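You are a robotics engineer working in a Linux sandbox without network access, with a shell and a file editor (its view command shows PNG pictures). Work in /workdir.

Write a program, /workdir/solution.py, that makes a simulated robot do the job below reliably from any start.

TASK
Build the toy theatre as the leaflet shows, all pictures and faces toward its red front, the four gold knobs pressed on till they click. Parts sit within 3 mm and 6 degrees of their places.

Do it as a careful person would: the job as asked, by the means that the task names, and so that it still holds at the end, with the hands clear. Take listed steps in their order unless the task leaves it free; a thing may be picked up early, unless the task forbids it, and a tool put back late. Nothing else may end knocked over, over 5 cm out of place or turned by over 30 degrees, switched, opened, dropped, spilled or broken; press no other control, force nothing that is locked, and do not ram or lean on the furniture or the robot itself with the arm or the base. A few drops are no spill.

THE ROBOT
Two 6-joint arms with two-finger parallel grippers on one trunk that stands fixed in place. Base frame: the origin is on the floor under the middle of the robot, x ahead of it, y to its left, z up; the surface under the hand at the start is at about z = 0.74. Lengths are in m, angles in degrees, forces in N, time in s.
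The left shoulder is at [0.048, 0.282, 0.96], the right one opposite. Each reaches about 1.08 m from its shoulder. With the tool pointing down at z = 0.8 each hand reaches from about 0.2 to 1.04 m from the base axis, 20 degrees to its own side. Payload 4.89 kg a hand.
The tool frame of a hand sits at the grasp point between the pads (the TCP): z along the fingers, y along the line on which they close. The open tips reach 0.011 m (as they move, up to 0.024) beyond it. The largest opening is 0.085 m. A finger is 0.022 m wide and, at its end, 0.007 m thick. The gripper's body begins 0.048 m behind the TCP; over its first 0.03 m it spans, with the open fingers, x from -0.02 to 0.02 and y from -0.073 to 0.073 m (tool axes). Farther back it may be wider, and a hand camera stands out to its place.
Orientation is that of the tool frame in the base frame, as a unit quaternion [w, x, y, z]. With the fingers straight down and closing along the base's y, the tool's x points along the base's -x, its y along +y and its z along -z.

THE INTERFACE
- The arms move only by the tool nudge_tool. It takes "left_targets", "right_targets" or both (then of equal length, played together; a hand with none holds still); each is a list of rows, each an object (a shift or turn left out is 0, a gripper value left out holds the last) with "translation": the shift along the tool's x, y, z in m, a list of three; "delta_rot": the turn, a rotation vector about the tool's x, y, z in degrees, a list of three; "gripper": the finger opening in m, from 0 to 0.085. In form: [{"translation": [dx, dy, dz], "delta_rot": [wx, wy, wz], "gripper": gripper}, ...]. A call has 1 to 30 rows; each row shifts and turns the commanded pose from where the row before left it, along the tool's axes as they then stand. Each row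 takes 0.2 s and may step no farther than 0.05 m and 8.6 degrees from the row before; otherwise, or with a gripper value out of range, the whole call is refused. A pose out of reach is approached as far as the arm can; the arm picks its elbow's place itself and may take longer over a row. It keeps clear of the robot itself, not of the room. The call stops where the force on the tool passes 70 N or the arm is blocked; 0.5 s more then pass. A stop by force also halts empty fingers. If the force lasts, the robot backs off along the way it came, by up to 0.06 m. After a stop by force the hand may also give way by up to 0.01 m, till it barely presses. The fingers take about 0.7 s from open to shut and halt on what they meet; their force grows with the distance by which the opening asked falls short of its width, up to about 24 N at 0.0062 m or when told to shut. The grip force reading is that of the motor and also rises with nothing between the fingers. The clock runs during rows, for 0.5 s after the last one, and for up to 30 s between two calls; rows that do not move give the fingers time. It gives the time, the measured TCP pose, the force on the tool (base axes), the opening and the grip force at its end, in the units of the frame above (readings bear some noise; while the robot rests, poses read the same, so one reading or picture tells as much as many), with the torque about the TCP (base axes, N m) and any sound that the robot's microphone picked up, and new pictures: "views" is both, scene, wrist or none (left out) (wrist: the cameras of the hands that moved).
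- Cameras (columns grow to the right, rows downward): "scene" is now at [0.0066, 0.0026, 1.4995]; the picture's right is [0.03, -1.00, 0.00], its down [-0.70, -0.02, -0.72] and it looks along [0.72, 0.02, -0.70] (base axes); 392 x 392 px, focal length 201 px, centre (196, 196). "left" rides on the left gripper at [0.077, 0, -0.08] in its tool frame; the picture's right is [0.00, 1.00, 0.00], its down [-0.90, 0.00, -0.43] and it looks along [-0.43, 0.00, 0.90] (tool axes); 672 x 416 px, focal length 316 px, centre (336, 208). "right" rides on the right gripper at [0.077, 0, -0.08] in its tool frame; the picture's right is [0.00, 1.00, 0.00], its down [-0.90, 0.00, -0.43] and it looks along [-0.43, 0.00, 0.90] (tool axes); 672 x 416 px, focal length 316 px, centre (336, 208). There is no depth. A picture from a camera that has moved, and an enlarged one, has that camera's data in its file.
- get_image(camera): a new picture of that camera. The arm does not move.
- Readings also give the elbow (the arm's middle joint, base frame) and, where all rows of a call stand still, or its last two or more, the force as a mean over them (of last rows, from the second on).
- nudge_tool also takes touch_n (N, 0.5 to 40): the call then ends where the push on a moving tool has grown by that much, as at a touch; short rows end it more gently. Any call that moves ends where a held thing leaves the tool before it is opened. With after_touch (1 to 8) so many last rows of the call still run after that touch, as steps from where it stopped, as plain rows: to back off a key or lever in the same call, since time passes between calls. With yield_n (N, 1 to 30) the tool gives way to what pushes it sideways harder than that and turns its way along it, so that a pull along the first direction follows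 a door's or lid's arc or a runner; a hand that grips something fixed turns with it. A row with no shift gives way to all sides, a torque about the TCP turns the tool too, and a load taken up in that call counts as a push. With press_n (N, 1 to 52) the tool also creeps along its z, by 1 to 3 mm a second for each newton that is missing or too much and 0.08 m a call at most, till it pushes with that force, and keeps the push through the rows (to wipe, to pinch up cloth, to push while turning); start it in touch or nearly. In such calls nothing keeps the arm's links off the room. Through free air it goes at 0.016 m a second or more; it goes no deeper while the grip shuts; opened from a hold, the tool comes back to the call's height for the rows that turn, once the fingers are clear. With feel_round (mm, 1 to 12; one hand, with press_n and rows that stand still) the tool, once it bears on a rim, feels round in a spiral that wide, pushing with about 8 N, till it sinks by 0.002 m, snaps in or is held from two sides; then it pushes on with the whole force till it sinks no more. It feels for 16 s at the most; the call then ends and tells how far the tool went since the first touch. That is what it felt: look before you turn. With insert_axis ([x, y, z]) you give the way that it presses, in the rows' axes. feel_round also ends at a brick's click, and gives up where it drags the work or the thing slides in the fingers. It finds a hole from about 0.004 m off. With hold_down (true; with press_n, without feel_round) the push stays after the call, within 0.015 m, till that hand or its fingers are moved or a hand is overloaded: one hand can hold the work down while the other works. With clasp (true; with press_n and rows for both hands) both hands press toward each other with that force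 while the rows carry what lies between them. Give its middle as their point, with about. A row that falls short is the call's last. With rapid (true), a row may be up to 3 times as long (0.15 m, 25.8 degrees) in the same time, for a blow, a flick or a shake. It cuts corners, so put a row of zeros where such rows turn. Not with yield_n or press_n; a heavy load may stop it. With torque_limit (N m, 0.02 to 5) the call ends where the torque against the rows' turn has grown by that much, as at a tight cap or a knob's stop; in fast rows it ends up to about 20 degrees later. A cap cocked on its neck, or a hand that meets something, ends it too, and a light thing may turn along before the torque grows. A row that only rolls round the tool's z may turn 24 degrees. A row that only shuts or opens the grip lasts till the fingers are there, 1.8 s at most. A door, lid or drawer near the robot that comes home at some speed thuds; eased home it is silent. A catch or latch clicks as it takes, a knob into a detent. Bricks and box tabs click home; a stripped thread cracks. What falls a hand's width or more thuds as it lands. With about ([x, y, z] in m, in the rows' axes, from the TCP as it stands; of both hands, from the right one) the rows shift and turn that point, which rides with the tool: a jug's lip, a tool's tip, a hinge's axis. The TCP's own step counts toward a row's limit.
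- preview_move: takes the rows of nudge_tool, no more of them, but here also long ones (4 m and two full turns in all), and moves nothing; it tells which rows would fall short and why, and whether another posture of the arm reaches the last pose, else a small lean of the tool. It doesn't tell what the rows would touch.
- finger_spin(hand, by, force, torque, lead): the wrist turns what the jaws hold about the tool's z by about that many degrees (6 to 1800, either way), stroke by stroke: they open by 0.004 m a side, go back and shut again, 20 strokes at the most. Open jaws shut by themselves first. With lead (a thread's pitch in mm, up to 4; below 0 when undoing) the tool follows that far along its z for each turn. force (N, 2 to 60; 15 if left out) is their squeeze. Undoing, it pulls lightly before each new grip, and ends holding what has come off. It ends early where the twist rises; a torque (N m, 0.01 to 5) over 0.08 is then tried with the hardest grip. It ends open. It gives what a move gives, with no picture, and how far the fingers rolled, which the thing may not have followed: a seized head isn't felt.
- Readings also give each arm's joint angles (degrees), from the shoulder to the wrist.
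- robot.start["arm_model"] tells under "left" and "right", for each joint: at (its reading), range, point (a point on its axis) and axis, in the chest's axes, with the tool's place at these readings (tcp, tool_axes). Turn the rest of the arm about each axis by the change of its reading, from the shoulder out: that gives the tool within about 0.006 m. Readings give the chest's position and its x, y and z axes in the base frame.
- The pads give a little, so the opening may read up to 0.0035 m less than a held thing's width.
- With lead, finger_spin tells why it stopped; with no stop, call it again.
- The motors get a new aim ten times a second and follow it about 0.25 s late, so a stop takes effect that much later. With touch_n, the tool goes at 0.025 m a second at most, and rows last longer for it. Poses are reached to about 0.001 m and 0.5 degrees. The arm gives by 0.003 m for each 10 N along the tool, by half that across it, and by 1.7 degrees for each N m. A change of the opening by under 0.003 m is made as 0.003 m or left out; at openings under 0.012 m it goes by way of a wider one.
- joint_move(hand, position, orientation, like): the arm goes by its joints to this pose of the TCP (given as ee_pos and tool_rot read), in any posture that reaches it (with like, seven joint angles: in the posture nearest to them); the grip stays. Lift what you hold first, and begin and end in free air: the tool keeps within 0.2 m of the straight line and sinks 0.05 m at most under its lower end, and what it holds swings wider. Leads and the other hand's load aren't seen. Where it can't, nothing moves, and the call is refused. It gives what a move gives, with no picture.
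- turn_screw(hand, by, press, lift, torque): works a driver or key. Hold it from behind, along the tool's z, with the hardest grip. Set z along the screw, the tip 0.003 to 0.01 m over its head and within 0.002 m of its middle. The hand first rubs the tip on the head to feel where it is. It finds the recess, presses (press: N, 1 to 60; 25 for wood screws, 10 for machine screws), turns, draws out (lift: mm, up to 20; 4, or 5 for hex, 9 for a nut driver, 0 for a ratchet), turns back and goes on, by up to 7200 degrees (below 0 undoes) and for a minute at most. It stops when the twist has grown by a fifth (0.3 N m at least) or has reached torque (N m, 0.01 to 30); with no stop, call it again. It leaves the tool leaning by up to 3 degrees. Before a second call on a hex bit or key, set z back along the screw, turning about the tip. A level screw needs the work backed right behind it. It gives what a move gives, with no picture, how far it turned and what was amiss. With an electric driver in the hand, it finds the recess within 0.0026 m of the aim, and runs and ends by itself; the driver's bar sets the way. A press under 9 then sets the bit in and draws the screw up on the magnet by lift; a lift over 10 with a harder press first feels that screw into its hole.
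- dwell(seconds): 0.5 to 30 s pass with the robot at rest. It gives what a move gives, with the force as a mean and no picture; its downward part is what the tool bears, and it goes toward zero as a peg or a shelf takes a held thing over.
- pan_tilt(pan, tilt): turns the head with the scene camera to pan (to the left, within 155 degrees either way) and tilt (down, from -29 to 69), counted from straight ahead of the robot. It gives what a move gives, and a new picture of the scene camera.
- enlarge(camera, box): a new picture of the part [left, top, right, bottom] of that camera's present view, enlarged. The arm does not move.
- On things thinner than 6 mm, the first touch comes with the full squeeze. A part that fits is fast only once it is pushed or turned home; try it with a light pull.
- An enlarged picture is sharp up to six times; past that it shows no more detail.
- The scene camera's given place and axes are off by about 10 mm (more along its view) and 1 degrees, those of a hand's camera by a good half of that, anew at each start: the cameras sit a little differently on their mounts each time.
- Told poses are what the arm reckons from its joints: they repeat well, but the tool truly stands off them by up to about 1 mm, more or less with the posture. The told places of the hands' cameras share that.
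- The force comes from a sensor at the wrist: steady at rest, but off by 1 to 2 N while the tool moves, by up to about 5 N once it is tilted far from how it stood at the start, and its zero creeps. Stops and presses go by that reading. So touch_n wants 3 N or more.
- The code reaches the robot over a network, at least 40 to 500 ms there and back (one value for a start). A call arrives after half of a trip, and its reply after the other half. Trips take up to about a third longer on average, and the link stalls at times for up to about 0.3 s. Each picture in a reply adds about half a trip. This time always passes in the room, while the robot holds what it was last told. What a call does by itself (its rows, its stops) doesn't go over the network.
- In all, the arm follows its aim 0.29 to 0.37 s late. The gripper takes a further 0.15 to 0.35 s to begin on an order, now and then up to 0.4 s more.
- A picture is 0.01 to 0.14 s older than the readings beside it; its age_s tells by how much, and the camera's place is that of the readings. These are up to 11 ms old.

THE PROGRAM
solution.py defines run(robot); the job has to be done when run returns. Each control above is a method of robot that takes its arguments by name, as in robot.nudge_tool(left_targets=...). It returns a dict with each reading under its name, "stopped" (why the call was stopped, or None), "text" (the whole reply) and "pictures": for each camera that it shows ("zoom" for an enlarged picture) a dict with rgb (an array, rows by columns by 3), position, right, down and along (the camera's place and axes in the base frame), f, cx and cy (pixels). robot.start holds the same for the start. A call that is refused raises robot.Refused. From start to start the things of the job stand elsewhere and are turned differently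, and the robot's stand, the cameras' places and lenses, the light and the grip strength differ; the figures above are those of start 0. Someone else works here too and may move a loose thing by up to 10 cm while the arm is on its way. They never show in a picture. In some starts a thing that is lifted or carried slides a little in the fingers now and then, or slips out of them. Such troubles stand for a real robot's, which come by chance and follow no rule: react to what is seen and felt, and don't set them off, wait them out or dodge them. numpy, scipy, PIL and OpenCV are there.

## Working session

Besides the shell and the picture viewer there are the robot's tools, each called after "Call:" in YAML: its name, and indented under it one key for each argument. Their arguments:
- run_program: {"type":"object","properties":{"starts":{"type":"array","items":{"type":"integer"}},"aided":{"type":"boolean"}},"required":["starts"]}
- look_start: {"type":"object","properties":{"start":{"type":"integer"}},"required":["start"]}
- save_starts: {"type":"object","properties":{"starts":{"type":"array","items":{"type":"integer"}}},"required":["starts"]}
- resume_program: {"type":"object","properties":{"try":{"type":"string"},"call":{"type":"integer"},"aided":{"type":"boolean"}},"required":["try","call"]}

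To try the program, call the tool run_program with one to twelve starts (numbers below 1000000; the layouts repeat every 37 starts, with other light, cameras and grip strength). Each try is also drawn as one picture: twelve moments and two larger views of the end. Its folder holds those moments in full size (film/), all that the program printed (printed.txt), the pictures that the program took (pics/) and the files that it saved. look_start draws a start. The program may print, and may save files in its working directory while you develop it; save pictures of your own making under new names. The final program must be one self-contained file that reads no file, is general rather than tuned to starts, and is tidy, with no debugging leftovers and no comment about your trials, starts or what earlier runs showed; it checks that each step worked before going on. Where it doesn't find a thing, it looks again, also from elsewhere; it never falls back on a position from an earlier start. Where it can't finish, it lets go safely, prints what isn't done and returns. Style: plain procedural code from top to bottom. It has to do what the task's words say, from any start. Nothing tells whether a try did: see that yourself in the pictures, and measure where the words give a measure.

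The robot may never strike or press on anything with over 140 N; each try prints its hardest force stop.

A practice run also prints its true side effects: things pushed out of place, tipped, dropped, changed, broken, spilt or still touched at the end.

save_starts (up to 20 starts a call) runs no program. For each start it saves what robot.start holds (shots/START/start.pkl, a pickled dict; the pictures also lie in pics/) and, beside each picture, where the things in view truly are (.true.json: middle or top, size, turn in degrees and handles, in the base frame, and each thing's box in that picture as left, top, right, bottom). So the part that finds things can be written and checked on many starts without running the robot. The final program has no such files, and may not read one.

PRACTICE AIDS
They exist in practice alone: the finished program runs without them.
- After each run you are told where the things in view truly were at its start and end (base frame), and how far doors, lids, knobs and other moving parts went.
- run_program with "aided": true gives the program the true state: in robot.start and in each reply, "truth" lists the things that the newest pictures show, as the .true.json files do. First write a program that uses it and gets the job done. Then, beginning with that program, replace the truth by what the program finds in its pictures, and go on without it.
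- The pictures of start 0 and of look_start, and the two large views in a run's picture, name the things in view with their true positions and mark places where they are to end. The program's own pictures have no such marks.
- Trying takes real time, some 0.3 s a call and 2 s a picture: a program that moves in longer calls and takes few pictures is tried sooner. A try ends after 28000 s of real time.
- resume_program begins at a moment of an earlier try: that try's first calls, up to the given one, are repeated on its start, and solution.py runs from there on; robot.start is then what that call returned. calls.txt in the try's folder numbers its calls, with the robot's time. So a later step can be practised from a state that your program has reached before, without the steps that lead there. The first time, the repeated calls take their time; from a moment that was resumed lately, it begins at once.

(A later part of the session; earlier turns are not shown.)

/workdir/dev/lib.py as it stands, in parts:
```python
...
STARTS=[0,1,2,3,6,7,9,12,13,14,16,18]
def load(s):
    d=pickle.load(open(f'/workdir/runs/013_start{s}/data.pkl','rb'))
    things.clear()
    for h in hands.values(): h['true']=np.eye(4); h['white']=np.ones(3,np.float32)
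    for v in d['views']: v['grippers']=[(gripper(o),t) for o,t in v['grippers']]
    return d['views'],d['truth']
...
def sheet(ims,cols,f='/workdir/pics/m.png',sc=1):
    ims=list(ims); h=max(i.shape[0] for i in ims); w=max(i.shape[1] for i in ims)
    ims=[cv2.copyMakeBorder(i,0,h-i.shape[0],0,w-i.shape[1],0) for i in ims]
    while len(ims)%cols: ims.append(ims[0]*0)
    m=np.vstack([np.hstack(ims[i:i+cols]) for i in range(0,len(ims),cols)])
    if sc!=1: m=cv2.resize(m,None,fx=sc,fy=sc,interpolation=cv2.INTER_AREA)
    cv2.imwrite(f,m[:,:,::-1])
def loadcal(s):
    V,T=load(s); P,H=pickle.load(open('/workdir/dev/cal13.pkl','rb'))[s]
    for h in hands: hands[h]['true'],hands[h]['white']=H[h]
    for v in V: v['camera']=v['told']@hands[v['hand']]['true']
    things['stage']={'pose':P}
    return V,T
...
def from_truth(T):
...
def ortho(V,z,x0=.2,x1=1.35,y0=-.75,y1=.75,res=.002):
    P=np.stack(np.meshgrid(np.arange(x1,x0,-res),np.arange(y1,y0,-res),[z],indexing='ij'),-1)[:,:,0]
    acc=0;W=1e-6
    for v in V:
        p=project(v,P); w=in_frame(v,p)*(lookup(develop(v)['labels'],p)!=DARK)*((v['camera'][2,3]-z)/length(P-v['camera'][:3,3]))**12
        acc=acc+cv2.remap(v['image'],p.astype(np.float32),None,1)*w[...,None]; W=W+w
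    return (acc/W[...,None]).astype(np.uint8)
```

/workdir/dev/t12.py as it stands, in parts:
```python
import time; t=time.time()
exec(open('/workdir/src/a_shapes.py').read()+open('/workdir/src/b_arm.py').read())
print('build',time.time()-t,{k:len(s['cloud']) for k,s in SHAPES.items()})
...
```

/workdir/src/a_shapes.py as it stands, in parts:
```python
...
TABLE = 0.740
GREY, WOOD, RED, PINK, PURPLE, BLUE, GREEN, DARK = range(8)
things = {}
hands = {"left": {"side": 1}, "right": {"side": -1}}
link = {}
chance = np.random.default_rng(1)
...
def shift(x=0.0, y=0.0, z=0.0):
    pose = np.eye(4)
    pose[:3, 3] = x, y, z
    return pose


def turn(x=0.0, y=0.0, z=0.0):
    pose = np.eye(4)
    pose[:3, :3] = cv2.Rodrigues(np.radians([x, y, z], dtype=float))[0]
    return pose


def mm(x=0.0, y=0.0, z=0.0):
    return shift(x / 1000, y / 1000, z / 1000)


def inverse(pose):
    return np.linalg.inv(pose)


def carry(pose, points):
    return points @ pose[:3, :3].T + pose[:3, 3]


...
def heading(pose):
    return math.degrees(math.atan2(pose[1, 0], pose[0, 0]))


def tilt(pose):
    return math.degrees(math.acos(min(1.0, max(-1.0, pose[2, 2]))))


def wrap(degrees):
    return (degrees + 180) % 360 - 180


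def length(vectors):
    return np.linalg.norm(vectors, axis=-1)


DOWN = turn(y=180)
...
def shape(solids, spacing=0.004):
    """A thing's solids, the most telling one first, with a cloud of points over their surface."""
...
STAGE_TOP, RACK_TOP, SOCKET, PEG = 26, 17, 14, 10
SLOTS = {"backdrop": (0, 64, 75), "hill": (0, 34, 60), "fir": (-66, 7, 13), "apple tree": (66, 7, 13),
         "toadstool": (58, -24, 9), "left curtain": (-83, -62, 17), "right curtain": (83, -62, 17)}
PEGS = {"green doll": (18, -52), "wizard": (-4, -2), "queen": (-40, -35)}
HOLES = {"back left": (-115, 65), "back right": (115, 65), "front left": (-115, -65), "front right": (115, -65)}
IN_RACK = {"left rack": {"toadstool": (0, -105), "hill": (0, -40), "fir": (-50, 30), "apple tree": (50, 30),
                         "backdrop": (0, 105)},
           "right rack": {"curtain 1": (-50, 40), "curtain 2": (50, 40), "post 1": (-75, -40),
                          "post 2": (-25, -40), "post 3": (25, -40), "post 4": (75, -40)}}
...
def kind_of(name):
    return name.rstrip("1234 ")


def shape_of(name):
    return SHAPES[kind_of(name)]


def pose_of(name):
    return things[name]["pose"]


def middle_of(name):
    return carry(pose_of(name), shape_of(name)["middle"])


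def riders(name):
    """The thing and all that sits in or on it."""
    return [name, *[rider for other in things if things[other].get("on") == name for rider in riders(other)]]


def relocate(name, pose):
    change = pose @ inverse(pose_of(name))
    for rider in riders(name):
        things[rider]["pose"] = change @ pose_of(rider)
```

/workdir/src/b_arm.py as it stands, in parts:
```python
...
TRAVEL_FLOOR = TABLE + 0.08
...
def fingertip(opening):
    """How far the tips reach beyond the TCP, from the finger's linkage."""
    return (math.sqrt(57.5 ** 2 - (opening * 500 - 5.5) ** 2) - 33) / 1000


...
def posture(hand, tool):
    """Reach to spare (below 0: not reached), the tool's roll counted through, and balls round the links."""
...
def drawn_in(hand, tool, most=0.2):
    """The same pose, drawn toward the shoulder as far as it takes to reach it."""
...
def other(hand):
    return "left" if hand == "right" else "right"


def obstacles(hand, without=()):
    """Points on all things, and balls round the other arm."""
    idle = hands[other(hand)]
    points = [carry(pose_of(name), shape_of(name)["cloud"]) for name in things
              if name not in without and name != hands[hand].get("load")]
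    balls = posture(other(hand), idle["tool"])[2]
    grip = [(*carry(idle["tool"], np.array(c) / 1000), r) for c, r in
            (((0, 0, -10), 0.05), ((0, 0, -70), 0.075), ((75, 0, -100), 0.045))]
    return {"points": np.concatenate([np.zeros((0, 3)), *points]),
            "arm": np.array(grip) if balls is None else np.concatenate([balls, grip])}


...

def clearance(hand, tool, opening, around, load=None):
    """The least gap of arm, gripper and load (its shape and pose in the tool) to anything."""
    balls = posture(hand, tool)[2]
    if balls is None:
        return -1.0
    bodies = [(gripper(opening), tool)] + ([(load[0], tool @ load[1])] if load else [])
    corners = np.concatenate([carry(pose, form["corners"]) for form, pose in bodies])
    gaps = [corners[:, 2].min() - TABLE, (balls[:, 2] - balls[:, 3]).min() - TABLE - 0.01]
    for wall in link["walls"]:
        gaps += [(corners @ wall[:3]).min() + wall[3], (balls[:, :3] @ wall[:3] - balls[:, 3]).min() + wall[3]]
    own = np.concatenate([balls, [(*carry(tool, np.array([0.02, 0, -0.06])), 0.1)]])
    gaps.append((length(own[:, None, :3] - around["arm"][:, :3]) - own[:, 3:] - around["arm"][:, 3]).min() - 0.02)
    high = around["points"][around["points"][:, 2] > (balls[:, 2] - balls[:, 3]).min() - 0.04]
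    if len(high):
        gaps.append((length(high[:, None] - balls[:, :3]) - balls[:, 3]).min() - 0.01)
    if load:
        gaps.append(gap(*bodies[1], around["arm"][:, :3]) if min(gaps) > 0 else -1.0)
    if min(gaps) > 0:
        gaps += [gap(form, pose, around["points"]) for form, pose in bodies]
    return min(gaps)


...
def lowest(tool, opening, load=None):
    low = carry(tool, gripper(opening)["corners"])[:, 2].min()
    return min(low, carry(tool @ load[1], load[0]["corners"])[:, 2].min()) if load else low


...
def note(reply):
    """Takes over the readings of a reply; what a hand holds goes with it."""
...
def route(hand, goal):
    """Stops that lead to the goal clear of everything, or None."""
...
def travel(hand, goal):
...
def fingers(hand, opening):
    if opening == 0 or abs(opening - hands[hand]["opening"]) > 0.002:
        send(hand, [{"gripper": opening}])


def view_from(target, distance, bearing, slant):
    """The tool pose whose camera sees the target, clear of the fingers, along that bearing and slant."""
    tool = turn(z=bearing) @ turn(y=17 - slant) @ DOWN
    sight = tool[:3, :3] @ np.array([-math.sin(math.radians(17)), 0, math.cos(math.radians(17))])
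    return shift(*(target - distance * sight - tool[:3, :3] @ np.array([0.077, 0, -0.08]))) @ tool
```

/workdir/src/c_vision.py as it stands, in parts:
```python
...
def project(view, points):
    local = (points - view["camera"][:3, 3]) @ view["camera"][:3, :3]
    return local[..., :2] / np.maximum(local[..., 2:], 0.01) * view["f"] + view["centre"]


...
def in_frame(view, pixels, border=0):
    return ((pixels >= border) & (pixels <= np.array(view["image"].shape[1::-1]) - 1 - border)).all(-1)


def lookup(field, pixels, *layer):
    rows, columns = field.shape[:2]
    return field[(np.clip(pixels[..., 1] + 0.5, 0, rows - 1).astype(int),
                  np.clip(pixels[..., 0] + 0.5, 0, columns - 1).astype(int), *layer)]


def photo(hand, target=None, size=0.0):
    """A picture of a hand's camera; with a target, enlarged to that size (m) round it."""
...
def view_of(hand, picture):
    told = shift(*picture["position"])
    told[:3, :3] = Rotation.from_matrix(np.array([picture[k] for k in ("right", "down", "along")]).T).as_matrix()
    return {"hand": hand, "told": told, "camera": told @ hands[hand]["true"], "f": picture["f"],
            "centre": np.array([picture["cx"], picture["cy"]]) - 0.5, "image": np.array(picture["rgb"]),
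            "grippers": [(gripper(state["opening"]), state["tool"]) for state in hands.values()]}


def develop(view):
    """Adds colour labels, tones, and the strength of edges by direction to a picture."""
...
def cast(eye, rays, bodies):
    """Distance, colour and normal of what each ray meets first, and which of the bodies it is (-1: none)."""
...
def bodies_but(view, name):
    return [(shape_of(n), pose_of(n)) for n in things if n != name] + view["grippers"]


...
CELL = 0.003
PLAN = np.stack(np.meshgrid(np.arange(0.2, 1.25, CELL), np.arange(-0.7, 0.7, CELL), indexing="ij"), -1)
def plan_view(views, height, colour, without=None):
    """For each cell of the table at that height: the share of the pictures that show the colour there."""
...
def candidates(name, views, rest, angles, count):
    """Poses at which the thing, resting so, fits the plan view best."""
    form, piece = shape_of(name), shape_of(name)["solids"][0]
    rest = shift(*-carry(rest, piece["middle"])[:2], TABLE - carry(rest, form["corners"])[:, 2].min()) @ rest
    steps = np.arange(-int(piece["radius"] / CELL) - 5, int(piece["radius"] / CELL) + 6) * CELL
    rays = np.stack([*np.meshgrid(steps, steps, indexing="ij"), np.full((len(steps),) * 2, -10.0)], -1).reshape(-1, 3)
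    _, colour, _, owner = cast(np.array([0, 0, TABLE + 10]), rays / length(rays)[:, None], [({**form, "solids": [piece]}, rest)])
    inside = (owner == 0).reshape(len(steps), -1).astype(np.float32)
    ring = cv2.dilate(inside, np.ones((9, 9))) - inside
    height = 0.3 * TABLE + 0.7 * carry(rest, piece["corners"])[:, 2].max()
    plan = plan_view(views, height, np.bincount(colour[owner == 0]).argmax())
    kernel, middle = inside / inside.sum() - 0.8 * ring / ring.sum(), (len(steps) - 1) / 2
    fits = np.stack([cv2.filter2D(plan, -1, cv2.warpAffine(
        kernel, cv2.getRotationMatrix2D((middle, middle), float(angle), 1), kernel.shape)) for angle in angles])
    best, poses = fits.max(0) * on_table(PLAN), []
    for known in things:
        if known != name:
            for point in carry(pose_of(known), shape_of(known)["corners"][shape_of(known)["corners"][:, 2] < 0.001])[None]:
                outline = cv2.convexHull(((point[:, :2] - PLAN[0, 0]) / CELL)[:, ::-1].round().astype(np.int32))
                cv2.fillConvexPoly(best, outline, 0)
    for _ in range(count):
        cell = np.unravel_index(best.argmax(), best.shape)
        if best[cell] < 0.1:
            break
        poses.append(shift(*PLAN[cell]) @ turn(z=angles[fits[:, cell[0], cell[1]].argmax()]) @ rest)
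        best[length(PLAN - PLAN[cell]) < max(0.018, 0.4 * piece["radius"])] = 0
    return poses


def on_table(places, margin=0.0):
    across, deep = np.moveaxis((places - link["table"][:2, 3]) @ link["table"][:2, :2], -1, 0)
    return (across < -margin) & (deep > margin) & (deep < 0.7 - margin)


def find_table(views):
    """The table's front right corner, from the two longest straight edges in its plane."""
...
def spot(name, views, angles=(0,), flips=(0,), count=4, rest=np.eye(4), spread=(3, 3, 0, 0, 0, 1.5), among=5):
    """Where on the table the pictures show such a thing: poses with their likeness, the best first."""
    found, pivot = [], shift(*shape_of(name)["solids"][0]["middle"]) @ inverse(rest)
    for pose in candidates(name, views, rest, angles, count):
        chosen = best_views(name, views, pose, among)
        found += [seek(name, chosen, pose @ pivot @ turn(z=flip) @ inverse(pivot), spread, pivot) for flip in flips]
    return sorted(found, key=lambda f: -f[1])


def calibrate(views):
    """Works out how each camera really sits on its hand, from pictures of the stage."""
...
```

View /workdir/pics/m.png

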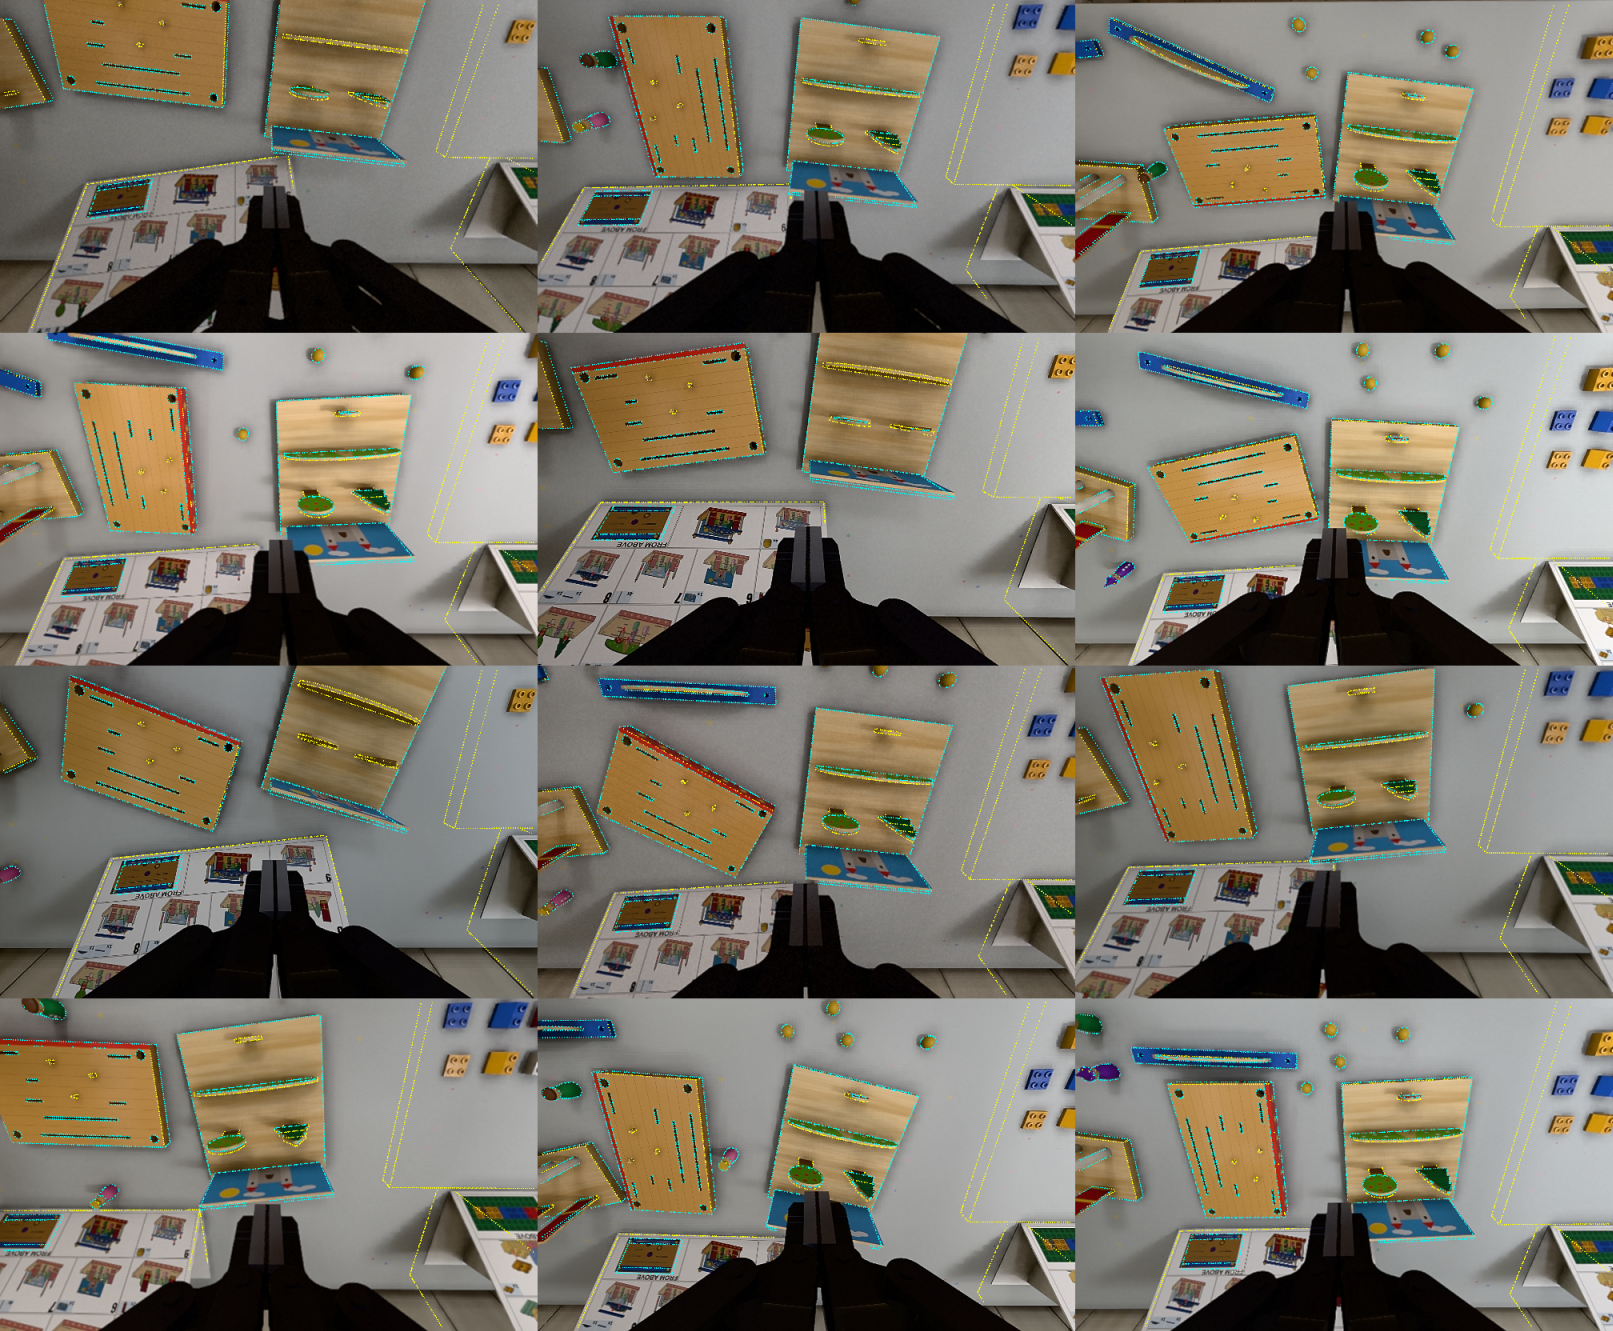

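```bash
cd /workdir/src; python3 - <<'E'
s=open('c_vision.py').read()
a=s.index('    for known in things:\n        if known != name'); b=s.index('    for _ in range(count):\n        cell')
s=s[:a]+'''    for known in set(things) - set(riders(name)):
        foot = carry(pose_of(known), shape_of(known)["corners"])
        foot = foot[foot[:, 2] < TABLE + 0.002, :2]
        if len(foot) and kind_of(known) not in carriers:
            cv2.fillConvexPoly(best, cv2.convexHull(((foot - PLAN[0, 0]) / CELL)[:, ::-1].round().astype(np.int32)), 0)
'''.replace(' and kind_of(known) not in carriers','')+s[b:]
s=s.replace('''    return sorted(found, key=lambda f: -f[1])
''','''    found.sort(key=lambda f: -f[1])
    return [f for k, f in enumerate(found) if all(length(f[0][:2, 3] - g[0][:2, 3]) > 0.012 for g in found[:k])]
''')
s=s.replace('''    return (across < -margin) & (deep > margin) & (deep < 0.7 - margin)''','''    return (across < -margin) & (across > margin - 1.12) & (deep > margin) & (deep < 0.7 - margin)''')
open('c_vision.py','w').write(s)
E
cat > d_survey.py <<'E'
# ---------------------------------------------------------------- looking over the table

SEARCHES = {
    "stage": {"angles": range(0, 180, 4), "flips": (0, 180), "spread": (6, 6, 0, 0, 0, 2)},
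    "leaflet": {"angles": range(-115, -64, 5), "spread": (8, 8, 0, 0, 0, 4), "count": 6},
    "left rack": {"angles": range(-180, 0, 4), "spread": (5, 5, 0, 0, 0, 2)},
    "right rack": {"angles": range(-180, 0, 4), "spread": (5, 5, 0, 0, 0, 2)},
    "gable": {"angles": range(0, 180, 3), "flips": (0, 180), "spread": (10, 3, 0, 0, 0, 1.5)},
    "back bar": {"angles": range(0, 180, 3), "spread": (10, 3, 0, 0, 0, 1.5)},
    **{name: {"spread": (4, 4, 0, 0, 0, 0)} for name in PEGS},
    **{f"knob {k}": {"spread": (3, 3, 0, 0, 0, 0), "count": 8} for k in (1, 2, 3, 4)},
}


def parking(hand):
    return shift(0.45, 0.33 * hands[hand]["side"], 1.10) @ DOWN


def park(hand):
    if length(hands[hand]["tool"][:3, 3] - parking(hand)[:3, 3]) > 0.01:
        travel(hand, parking(hand))


def wake(robot):
    link.update(robot=robot, walls=[], heard="", table=shift(0.2, -0.7, TABLE) @ turn(z=-90))
    note(robot.start)
    for hand, state in hands.items():
        picture = robot.start["pictures"][hand]
        state.update(true=np.eye(4), white=np.ones(3, np.float32), frame=picture["rgb"].shape[1::-1],
                     lens=np.array([picture["f"], picture["cx"], picture["cy"]]))
        state["mount"] = inverse(state["tool"]) @ view_of(hand, picture)["told"]


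def overview(wander=0.0):
    """Pictures of the whole table from above; both hands pass high over it side by side."""
    views = []
    for hand in hands:
        fingers(hand, 0)
        park(hand)
    for x, lean in ((0.42, 10), (0.60, 5), (0.78, 0)):
        for hand, state in hands.items():
            aside = wander * chance.uniform(-1, 1, 3)
            travel(hand, shift(x + aside[0], 0.22 * state["side"] + aside[1], 1.10) @ turn(y=lean)
                   @ turn(z=600 * aside[2]) @ DOWN)
            views.append(photo(hand))
    for hand in hands:
        park(hand)
    return views


def balance_white(views):
    for hand, state in hands.items():
        pixels = np.concatenate([v["image"][::4, ::4].reshape(-1, 3) for v in views if v["hand"] == hand]).astype(np.float32)
        grey = pixels[(pixels.min(1) > 50) & (pixels.min(1) > 0.78 * pixels.max(1))]
        state["white"] = 1 / np.median(grey / grey.mean(1, keepdims=True), 0)


def find_standing(name, views):
    """Enters a thing that stands on the table, if the pictures show it well enough."""
    found = spot(name, views, **SEARCHES[name])
    if not found or found[0][1] < 0.62:
        return False
    if name in things:
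        relocate(name, found[0][0])
    else:
        things[name] = {"pose": found[0][0]}
        for part, (x, y) in IN_RACK.get(name, {}).items():
            things[part] = {"pose": pose_of(name) @ mm(x, y, 6), "on": name}
    return True


def face_gable(views):
    """Turns the gable's pose so that its front is the side on which the pictures show blue."""
    votes = 0
    for view, side in itertools.product(views, (-1, 1)):
        face = np.array([(x, 2 * side, z) for x in range(-60, 61, 6) for z in range(16, 38, 4)]) / 1000
        eye, points = view["camera"][:3, 3], carry(pose_of("gable"), face)
        rays = (points - eye) / length(points - eye)[:, None]
        depth = cast(eye, rays, bodies_but(view, None))[0]
        shown = in_frame(view, project(view, points)) & (np.abs(depth - length(points - eye)) < 0.001)
        label = lookup(develop(view)["labels"], project(view, points))
        squarely = np.maximum(-side * rays @ pose_of("gable")[:3, 1] - 0.1, 0)
        votes -= side * (squarely * shown) @ ((label == BLUE) * 2.0 - (label == WOOD))
    if votes < 0:
        things["gable"]["pose"] = pose_of("gable") @ turn(z=180)
    return abs(votes)


def survey():
    """Finds the table and all things on it, and calibrates both cameras on the way."""
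    views = overview()
    balance_white(views)
    for attempt in range(3):
        found = spot("stage", views, **SEARCHES["stage"], among=1)
        if found and found[0][1] > 0.55:
            break
        views += overview(0.04)
    else:
        raise RuntimeError("the stage was not found")
    things["stage"] = {"pose": found[0][0]}
    calibrate(views)
    link["table"] = find_table(views)
    things["other work"] = {"pose": link["table"]}
    link["walls"] = [inverse(link["table"])[axis] * -1 + [0, 0, 0, far] for axis, far in ((0, 0.02), (1, 0.72))]
    if not find_standing("leaflet", views):
        things["leaflet"] = {"pose": shift(pose_of("stage")[0, 3] + 0.1, pose_of("stage")[1, 3], TABLE) @ turn(z=-90)}
    for hand, state in hands.items():
        for bearing, slant in ((-30, 35), (60, 15), (-30, 5), (-120, 15)):
            pose = drawn_in(hand, view_from(middle_of("stage"), 0.33, bearing * state["side"], slant))
            if route(hand, pose):
                travel(hand, pose)
                views.append(photo(hand))
        park(hand)
    calibrate(views)
    link["views"] = views
    find_standing("leaflet", views)
    for attempt in range(3):
        missing = [name for name in SEARCHES if name not in things and not find_standing(name, views)]
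        if not missing or attempt == 2:
            break
        views = overview(0.04)
    if "gable" in things:
        face_gable(link["views"])
E
cat > e_plan.py <<'E'
# ---------------------------------------------------------------- where parts go and how they are held

def seat(kind, x, y, z, depth, on=()):
    return {"kind": kind, "pose": mm(x, y, z), "depth": depth / 1000, "on": on}


FOOT = STAGE_TOP - SOCKET
SEATS = {
    **{name: seat(name, x, y, STAGE_TOP, PEG) for name, (x, y) in PEGS.items()},
    **{name: seat("curtain" if "curtain" in name else name, *SLOTS[name][:2], FOOT, SOCKET)
       for name in ("hill", "toadstool", "apple tree", "fir", "left curtain", "right curtain", "backdrop")},
    **{place + " post": seat("post", x, y, FOOT, SOCKET) for place, (x, y) in HOLES.items()},
    "back bar": seat("back bar", 0, 65, FOOT + 145, 18, ("back left post", "back right post")),
    "gable": seat("gable", 0, -65, FOOT + 145, 18, ("front left post", "front right post")),
    **{place + " knob": seat("knob", x, y, FOOT + 155, 8, (place + " post",)) for place, (x, y) in HOLES.items()},
}
ROUND = (*PEGS, "post", "knob")
EITHER_WAY = ("back bar",)

# Per kind: the width between the pads, how far the tips reach past the grip point, and grip points (x, z).
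GRIPS = {
    **{name: (24, 9, [(0, 11)]) for name in PEGS},
    "knob": (18, 7, [(0, 8)]),
    "post": (14, 15, [(0, 128), (0, 138)]),
    "toadstool": (4, 13, [(0, 42)]),
    "hill": (4, 13, [(0, 41), (-35, 39), (35, 39)]),
    "fir": (4, 15, [(0, 84)]),
    "apple tree": (4, 15, [(0, 92)]),
    "curtain": (4, 15, [(0, 117)]),
    "backdrop": (4, 15, [(0, 108), (-30, 108), (30, 108)]),
    "back bar": (22, 5, [(0, 6), (-25, 6), (25, 6)]),
    "gable": (4, 15, [(0, 35), (-20, 35), (20, 35)]),
}
LEANS = (0, 12, -12, 24, -24, 35, -35, 45, -45, 55, -55)


def sitter(label):
    return next((name for name in things if things[name].get("seat") == label), None)


def seat_pose(label):
    """Where a part belongs: on the stage as it stands, and over the pins that it goes on."""
    pose = pose_of("stage") @ SEATS[label]["pose"]
    pins = np.array([carry(pose_of(sitter(post)), np.array([0, 0, 0.16])) for post in SEATS[label]["on"] if sitter(post)])
    if len(pins) and len(pins) == len(SEATS[label]["on"]):
        pose[:2, 3] = pins.mean(0)[:2]
    if len(pins) == 2:
        pose[:3, :3] = turn(z=math.degrees(math.atan2(*(pins[1] - pins[0])[1::-1])))[:3, :3]
    return pose


def spins(kind, step=15):
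    return range(0, 360, step) if kind in ROUND else (0, 180) if kind in EITHER_WAY else (0,)


def openings(width):
    """To take a thing and to let it go."""
    return (width + 18) / 1000, max(width + 9, 14) / 1000


def ease(hand, tool, opening, rise, around):
    """How freely the hand can come down to this pose from so far above: 1 at best, below 0 not at all."""
    raised = shift(z=rise) @ tool
    spare = min(posture(hand, tool)[0], posture(hand, raised)[0])
    if spare < 0.006 or abs(posture(hand, tool)[1]) > 265:
        return -1.0
    near = {**around, "points": around["points"][around["points"][:, 2] > lowest(tool, opening) - 0.001]}
    room = clearance(hand, tool, opening, near, floor=TABLE - 0.02)
    if room > 0.002:
        room = min(room, clearance(hand, raised, opening, around))
    return min(room / 0.014, 1) - 0.3 * max(0, 1 - spare / 0.03) * (room > 0.002) if room > 0.002 else -1.0


def grasps(name):
    """Tool poses at the thing as it lies, by their cost: the closing line level, the tips off the table."""
    kind, pose = kind_of(name), pose_of(name)
    width, deep, points = GRIPS[kind]
    for (rank, (x, z)), lean in itertools.product(enumerate(points), LEANS):
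        tools = []
        for spin in range(0, 360, 15 if kind in ROUND else 180):
            tool = pose @ mm(x, 0, z) @ turn(z=spin) @ turn(y=lean) @ DOWN @ shift(z=deep / 1000 - fingertip(width / 1000))
            if abs(tool[2, 1]) < 0.1 and tool[2, 2] < -0.5:
                tools.append(shift(z=max(0, TABLE + 0.002 - lowest(tool, width / 1000))) @ tool)
        if tools:
            yield {"tools": tools, "width": width,
                   "cost": 0.08 * (rank > 0) + 0.25 * (lean / 45) ** 2 + 0.25 * (tilt(tools[0] @ DOWN) / 45) ** 2}


def rise_over(name, tool):
    top = carry(pose_of(name), shape_of(name)["corners"])[:, 2].max()
    return max(top + 0.03, TRAVEL_FLOOR) - lowest(tool, 0.02)


def plan_carry(name, goals, sides=tuple(hands)):
    """The best hand and grasp to take a thing to one of the goal poses, or None."""
    best = {"worth": -0.9}
    around = {hand: obstacles(hand, [name], parking(other(hand))) for hand in sides}
    for grasp in sorted(grasps(name), key=lambda g: g["cost"]):
        wide, narrow = openings(grasp["width"])
        for hand in sides:
            if 1 - grasp["cost"] <= best["worth"]:
                return best
            picks = [(ease(hand, tool, wide, rise_over(name, tool), around[hand])
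                      - 0.0003 * abs(posture(hand, tool)[1]), k) for k, tool in enumerate(grasp["tools"])]
            for worth, k in sorted(picks, reverse=True)[:1 if kind_of(name) in ROUND else None]:
                hold = inverse(grasp["tools"][k]) @ pose_of(name)
                for goal in goals if worth > -0.5 else ():
                    tool = goal @ inverse(hold)
                    there = ease(hand, tool, narrow, 0.045, around[hand])
                    total = min(worth, there - 0.0003 * abs(posture(hand, tool)[1])) + 0.1 * (worth + there - 2) - grasp["cost"]
                    if there > -0.5 and total > best["worth"]:
                        best = {"worth": total, "hand": hand, "name": name, "hold": hold, "goal": goal, "width": grasp["width"]}
    return best if "hand" in best else None


def plan_seat(label):
    """The best plan for any free part of the kind that goes there."""
    kind = SEATS[label]["kind"]
    goals = [seat_pose(label) @ turn(z=spin) for spin in spins(kind)]
    plans = [plan_carry(name, goals) for name in things if kind_of(name) == kind and not things[name].get("seat")]
    return max(filter(None, plans), key=lambda plan: plan["worth"], default=None)
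E
python3 - <<'E'
s=open('/workdir/src/b_arm.py').read()
s=s.replace('''def obstacles(hand, without=()):
    """Points on all things, and balls round the other arm."""
    idle = hands[other(hand)]
''','''def obstacles(hand, without=(), idle=None):
    """Points on all things, and balls round the other arm, as it stands or with its tool at idle."""
    idle = hands[other(hand)]["tool"] if idle is None else idle
''').replace('posture(other(hand), idle["tool"])','posture(other(hand), idle)').replace('carry(idle["tool"], np.array(c)','carry(idle, np.array(c)')
s=s.replace('def clearance(hand, tool, opening, around, load=None):','def clearance(hand, tool, opening, around, load=None, floor=TABLE):').replace('gaps = [corners[:, 2].min() - TABLE,','gaps = [corners[:, 2].min() - floor,')
open('/workdir/src/b_arm.py','w').write(s)
E
cat > ../dev/v10.py <<'E'
from lib import *
out={}
for s in map(int,sys.argv[1:]) if sys.argv[1:] else STARTS:
    V,T=loadcal(s); t=time.time()
    from_truth(T); TR={k:v['pose'] for k,v in things.items()}; P=pose_of('stage'); things.clear(); things['stage']={'pose':P}
    link['table']=find_table(V); things['other work']={'pose':link['table']}
    link["walls"] = [inverse(link["table"])[axis] * -1 + [0, 0, 0, far] for axis, far in ((0, 0.02), (1, 0.72))]
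    miss=[n for n in SEARCHES if n not in things and not find_standing(n,V)]
    fv=face_gable(V)
    err={n:round(length(pose_of(n)[:2,3]-TR[n][:2,3])*1000) for n in TR if n in things and kind_of(n) not in('knob','post','curtain')}
    print(s,miss,{k:v for k,v in err.items() if v>3},'gable %.0f %.0f'%(fv,wrap(heading(pose_of('gable'))-heading(TR['gable']))),'t%.0f'%(time.time()-t))
    out[s]=({k:dict(v) for k,v in things.items()},dict(link))
if not sys.argv[1:]: pickle.dump(out,open('world13.pkl','wb'))
E
cd ../dev; python3 v10.py
cat > p1.py <<'E'
from lib import *
W=pickle.load(open('world13.pkl','rb'))
def world(s):
    things.clear(); things.update({k:dict(v) for k,v in W[s][0].items()}); link.update(W[s][1])
    for h in hands: hands[h].update(tool=parking(h),opening=0.0,load=None)
if __name__=='__main__':
  for s in map(int,sys.argv[1:]) if sys.argv[1:] else STARTS:
    world(s); o=f'{s:2d} x{pose_of("stage")[0,3]:.2f} '; t=time.time()
    for label,S in SEATS.items():
        p=plan_seat(label); short=''.join(w[0] for w in label.split()) if ' ' in label else label[:3]
        if p: n=p['name']; o+=f"{short}:{p['hand'][0]}{tilt(p['hold']@DOWN):.0f}/{p['worth']*10:.0f} "
        else:
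            o+=f'{short}:XXX '; n=next((n for n in things if kind_of(n)==S['kind'] and not things[n].get('seat')),None)
        if n: things[n].update(pose=seat_pose(label),on='stage',seat=label)
    print(o,'t%.0f'%(time.time()-t),flush=True)
E
python3 p1.py
```

```text
0 [] {'fir': 4, 'apple tree': 4, 'backdrop': 4} gable 289 0 t10
1 [] {} gable 371 0 t10
2 [] {} gable 212 0 t10
3 [] {'backdrop': 4} gable 398 0 t10
6 ['knob 4'] {'fir': 6, 'apple tree': 5, 'backdrop': 5} gable 207 0 t9
7 [] {'apple tree': 4, 'backdrop': 4} gable 245 0 t9
9 [] {} gable 205 -1 t9
12 [] {'queen': 4} gable 387 0 t10
13 [] {} gable 377 0 t10
14 [] {'gable': 295, 'back bar': 295} gable 19 6 t10
16 [] {} gable 224 0 t10
18 [] {} gable 322 -0 t10
 0 x0.71 gd:r0/10 wiz:r12/10 que:r12/9 hil:l0/5 toa:l12/9 at:l0/10 fir:l0/10 lc:r0/10 rc:r0/10 bac:l0/10 blp:r24/7 brp:l24/7 flp:r0/7 frp:r0/7 bb:r0/10 gab:l0/10 blk:l0/7 brk:r0/7 flk:l0/7 frk:l0/7  t34
 1 x0.80 gd:l0/10 wiz:r0/10 que:r12/10 hil:l0/5 toa:l0/6 at:l12/9 fir:l0/10 lc:r0/10 rc:r12/9 bac:l0/10 blp:r12/7 brp:l35/6 flp:r0/7 frp:r12/6 bb:r12/9 gab:r0/10 blk:l0/8 brk:l24/6 flk:l0/8 frk:r24/6  t35
 2 x0.89 gd:r24/6 wiz:r24/9 que:r24/1 hil:l0/5 toa:l12/9 at:l0/10 fir:l24/8 lc:XXX rc:XXX bac:XXX blp:r12/6 brp:r24/5 flp:r45/-3 frp:XXX bb:l24/8 gab:XXX blk:r0/7 brk:l0/7 flk:r35/4 frk:l24/6  t30
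 3 x0.84 gd:r12/9 wiz:r12/9 que:r12/6 hil:l0/5 toa:l12/9 at:l0/10 fir:l24/8 lc:r35/6 rc:r0/9 bac:XXX blp:r24/7 brp:r24/7 flp:r35/2 frp:r0/7 bb:r0/10 gab:l12/9 blk:r24/6 brk:l0/8 flk:l24/5 frk:l0/8  t25
 6 x0.55 gd:r12/10 wiz:r24/9 que:r12/9 hil:l0/5 toa:l12/9 at:l0/10 fir:l0/10 lc:r0/10 rc:r0/10 bac:l0/10 blp:r24/7 brp:r24/7 flp:r0/7 frp:r0/7 bb:l0/10 gab:l0/10 blk:l12/7 brk:l12/7 flk:r12/7 frk:XXX  t23
 7 x0.89 gd:r24/7 wiz:XXX que:r24/0 hil:l0/5 toa:l12/9 at:l0/9 fir:l24/7 lc:XXX rc:XXX bac:XXX blp:r12/6 brp:r24/6 flp:l45/-4 frp:l45/2 bb:r24/8 gab:l45/4 blk:r12/7 brk:l0/7 flk:l55/2 frk:l12/6  t30
 9 x0.57 gd:l12/10 wiz:l0/10 que:r12/9 hil:l0/5 toa:l0/8 at:l0/10 fir:l0/10 lc:r0/10 rc:r0/10 bac:l0/10 blp:r24/7 brp:r24/7 flp:r0/7 frp:r0/7 bb:r0/10 gab:l0/10 blk:r0/7 brk:r12/7 flk:r12/7 frk:r12/7  t29
12 x0.85 gd:r0/10 wiz:l0/10 que:XXX hil:r45/1 toa:l12/9 at:l0/8 fir:l12/7 lc:r24/7 rc:r0/8 bac:XXX blp:l35/4 brp:r0/6 flp:r24/5 frp:r0/7 bb:r24/8 gab:l0/10 blk:l24/6 brk:r12/7 flk:l0/6 frk:l0/7  t28
13 x0.79 gd:r12/10 wiz:r0/10 que:r12/10 hil:l0/5 toa:l12/5 at:l12/9 fir:l0/10 lc:r0/10 rc:r12/9 bac:l0/10 blp:r24/7 brp:l24/7 flp:r0/7 frp:r12/7 bb:r0/10 gab:r0/10 blk:l0/8 brk:l12/6 flk:l0/7 frk:r12/7  t32
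14 x0.78 gd:l0/10 wiz:r0/10 que:r24/8 hil:r12/4 toa:r12/9 at:l24/8 fir:l0/10 lc:r0/10 rc:r0/10 bac:l24/8 blp:r24/7 brp:r24/7 flp:r0/7 frp:r0/7 bb:r0/10 gab:r0/10 blk:l12/7 brk:r0/7 flk:l0/7 frk:r0/7  t30
16 x0.88 gd:r12/10 wiz:r24/1 que:l12/9 hil:l12/3 toa:XXX at:l35/6 fir:l0/9 lc:XXX rc:XXX bac:XXX blp:r0/6 brp:r45/3 flp:r0/7 frp:r24/4 bb:r24/8 gab:r12/9 blk:l0/8 brk:r45/3 flk:l12/6 frk:r35/4  t33
18 x0.89 gd:l0/10 wiz:l12/10 que:r55/-7 hil:l0/4 toa:l12/9 at:l0/10 fir:l24/7 lc:r45/-3 rc:r12/9 bac:XXX blp:r35/4 brp:r12/7 flp:l45/2 frp:r12/7 bb:r12/9 gab:l12/1 blk:r35/4 brk:l0/8 flk:l35/4 frk:l12/7  t31
```

```bash
cd /workdir/dev; cat > v11.py <<'E'
from lib import *
W=pickle.load(open('world13.pkl','rb'))
a=[]
for s,n,drop in ((14,'gable',['gable','back bar']),(6,'knob 4',[])):
    V,T=loadcal(s); things.update(W[s][0]); link.update(W[s][1])
    for d in drop+list(PEGS): things.pop(d)
    S=SEARCHES[n]
    C=candidates(n,V,np.eye(4),S.get('angles',(0,)),8)
    print([(p[:2,3].round(3),round(heading(p))) for p in C])
    print([(p[:2,3].round(3),round(heading(p)),round(sc,2)) for p,sc in spot(n,V,**S)])
    pl=plan_view(V,TABLE+.01,BLUE if n=='gable' else WOOD)
    a.append(cv2.cvtColor((pl[::-1,::-1]*255).astype(np.uint8),cv2.COLOR_GRAY2RGB)); a.append(ortho(V,TABLE,.2,1.25,-.7,.7,.003))
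sheet(a,2,sc=1.5)
E
python3 v11.py
```

```text
[(array([ 0.623, -0.331]), 93), (array([ 0.626, -0.382]), 93), (array([ 0.62, -0.28]), 93), (array([ 0.614, -0.229]), 96), (array([ 0.605, -0.037]), 87), (array([ 0.629, -0.433]), 93), (array([ 0.611, -0.178]), 96), (array([0.608, 0.014]), 90)]
[(array([ 0.624, -0.333]), 93, np.float64(0.72)), (array([ 0.625, -0.366]), -87, np.float64(0.58)), (array([ 0.621, -0.301]), 93, np.float64(0.58)), (array([ 0.613, -0.226]), 96, np.float64(0.42))]
[(array([0.431, 0.479]), 0), (array([ 0.986, -0.421]), 0), (array([0.986, 0.428]), 0), (array([0.986, 0.527]), 0), (array([0.986, 0.47 ]), 0), (array([0.986, 0.509]), 0), (array([0.986, 0.446]), 0), (array([ 0.986, -0.454]), 0)]
[(array([0.43, 0.48]), 0, np.float64(0.51)), (array([ 0.991, -0.455]), 0, np.float64(0.33)), (array([0.991, 0.472]), 0, np.float64(0.29)), (array([0.993, 0.43 ]), 0, np.float64(0.29)), (array([ 0.992, -0.418]), 0, np.float64(0.27)), (array([0.988, 0.509]), 0, np.float64(0.24)), (array([0.988, 0.527]), 0, np.float64(0.22)), (array([0.992, 0.446]), 0, np.float64(0.2))]
```

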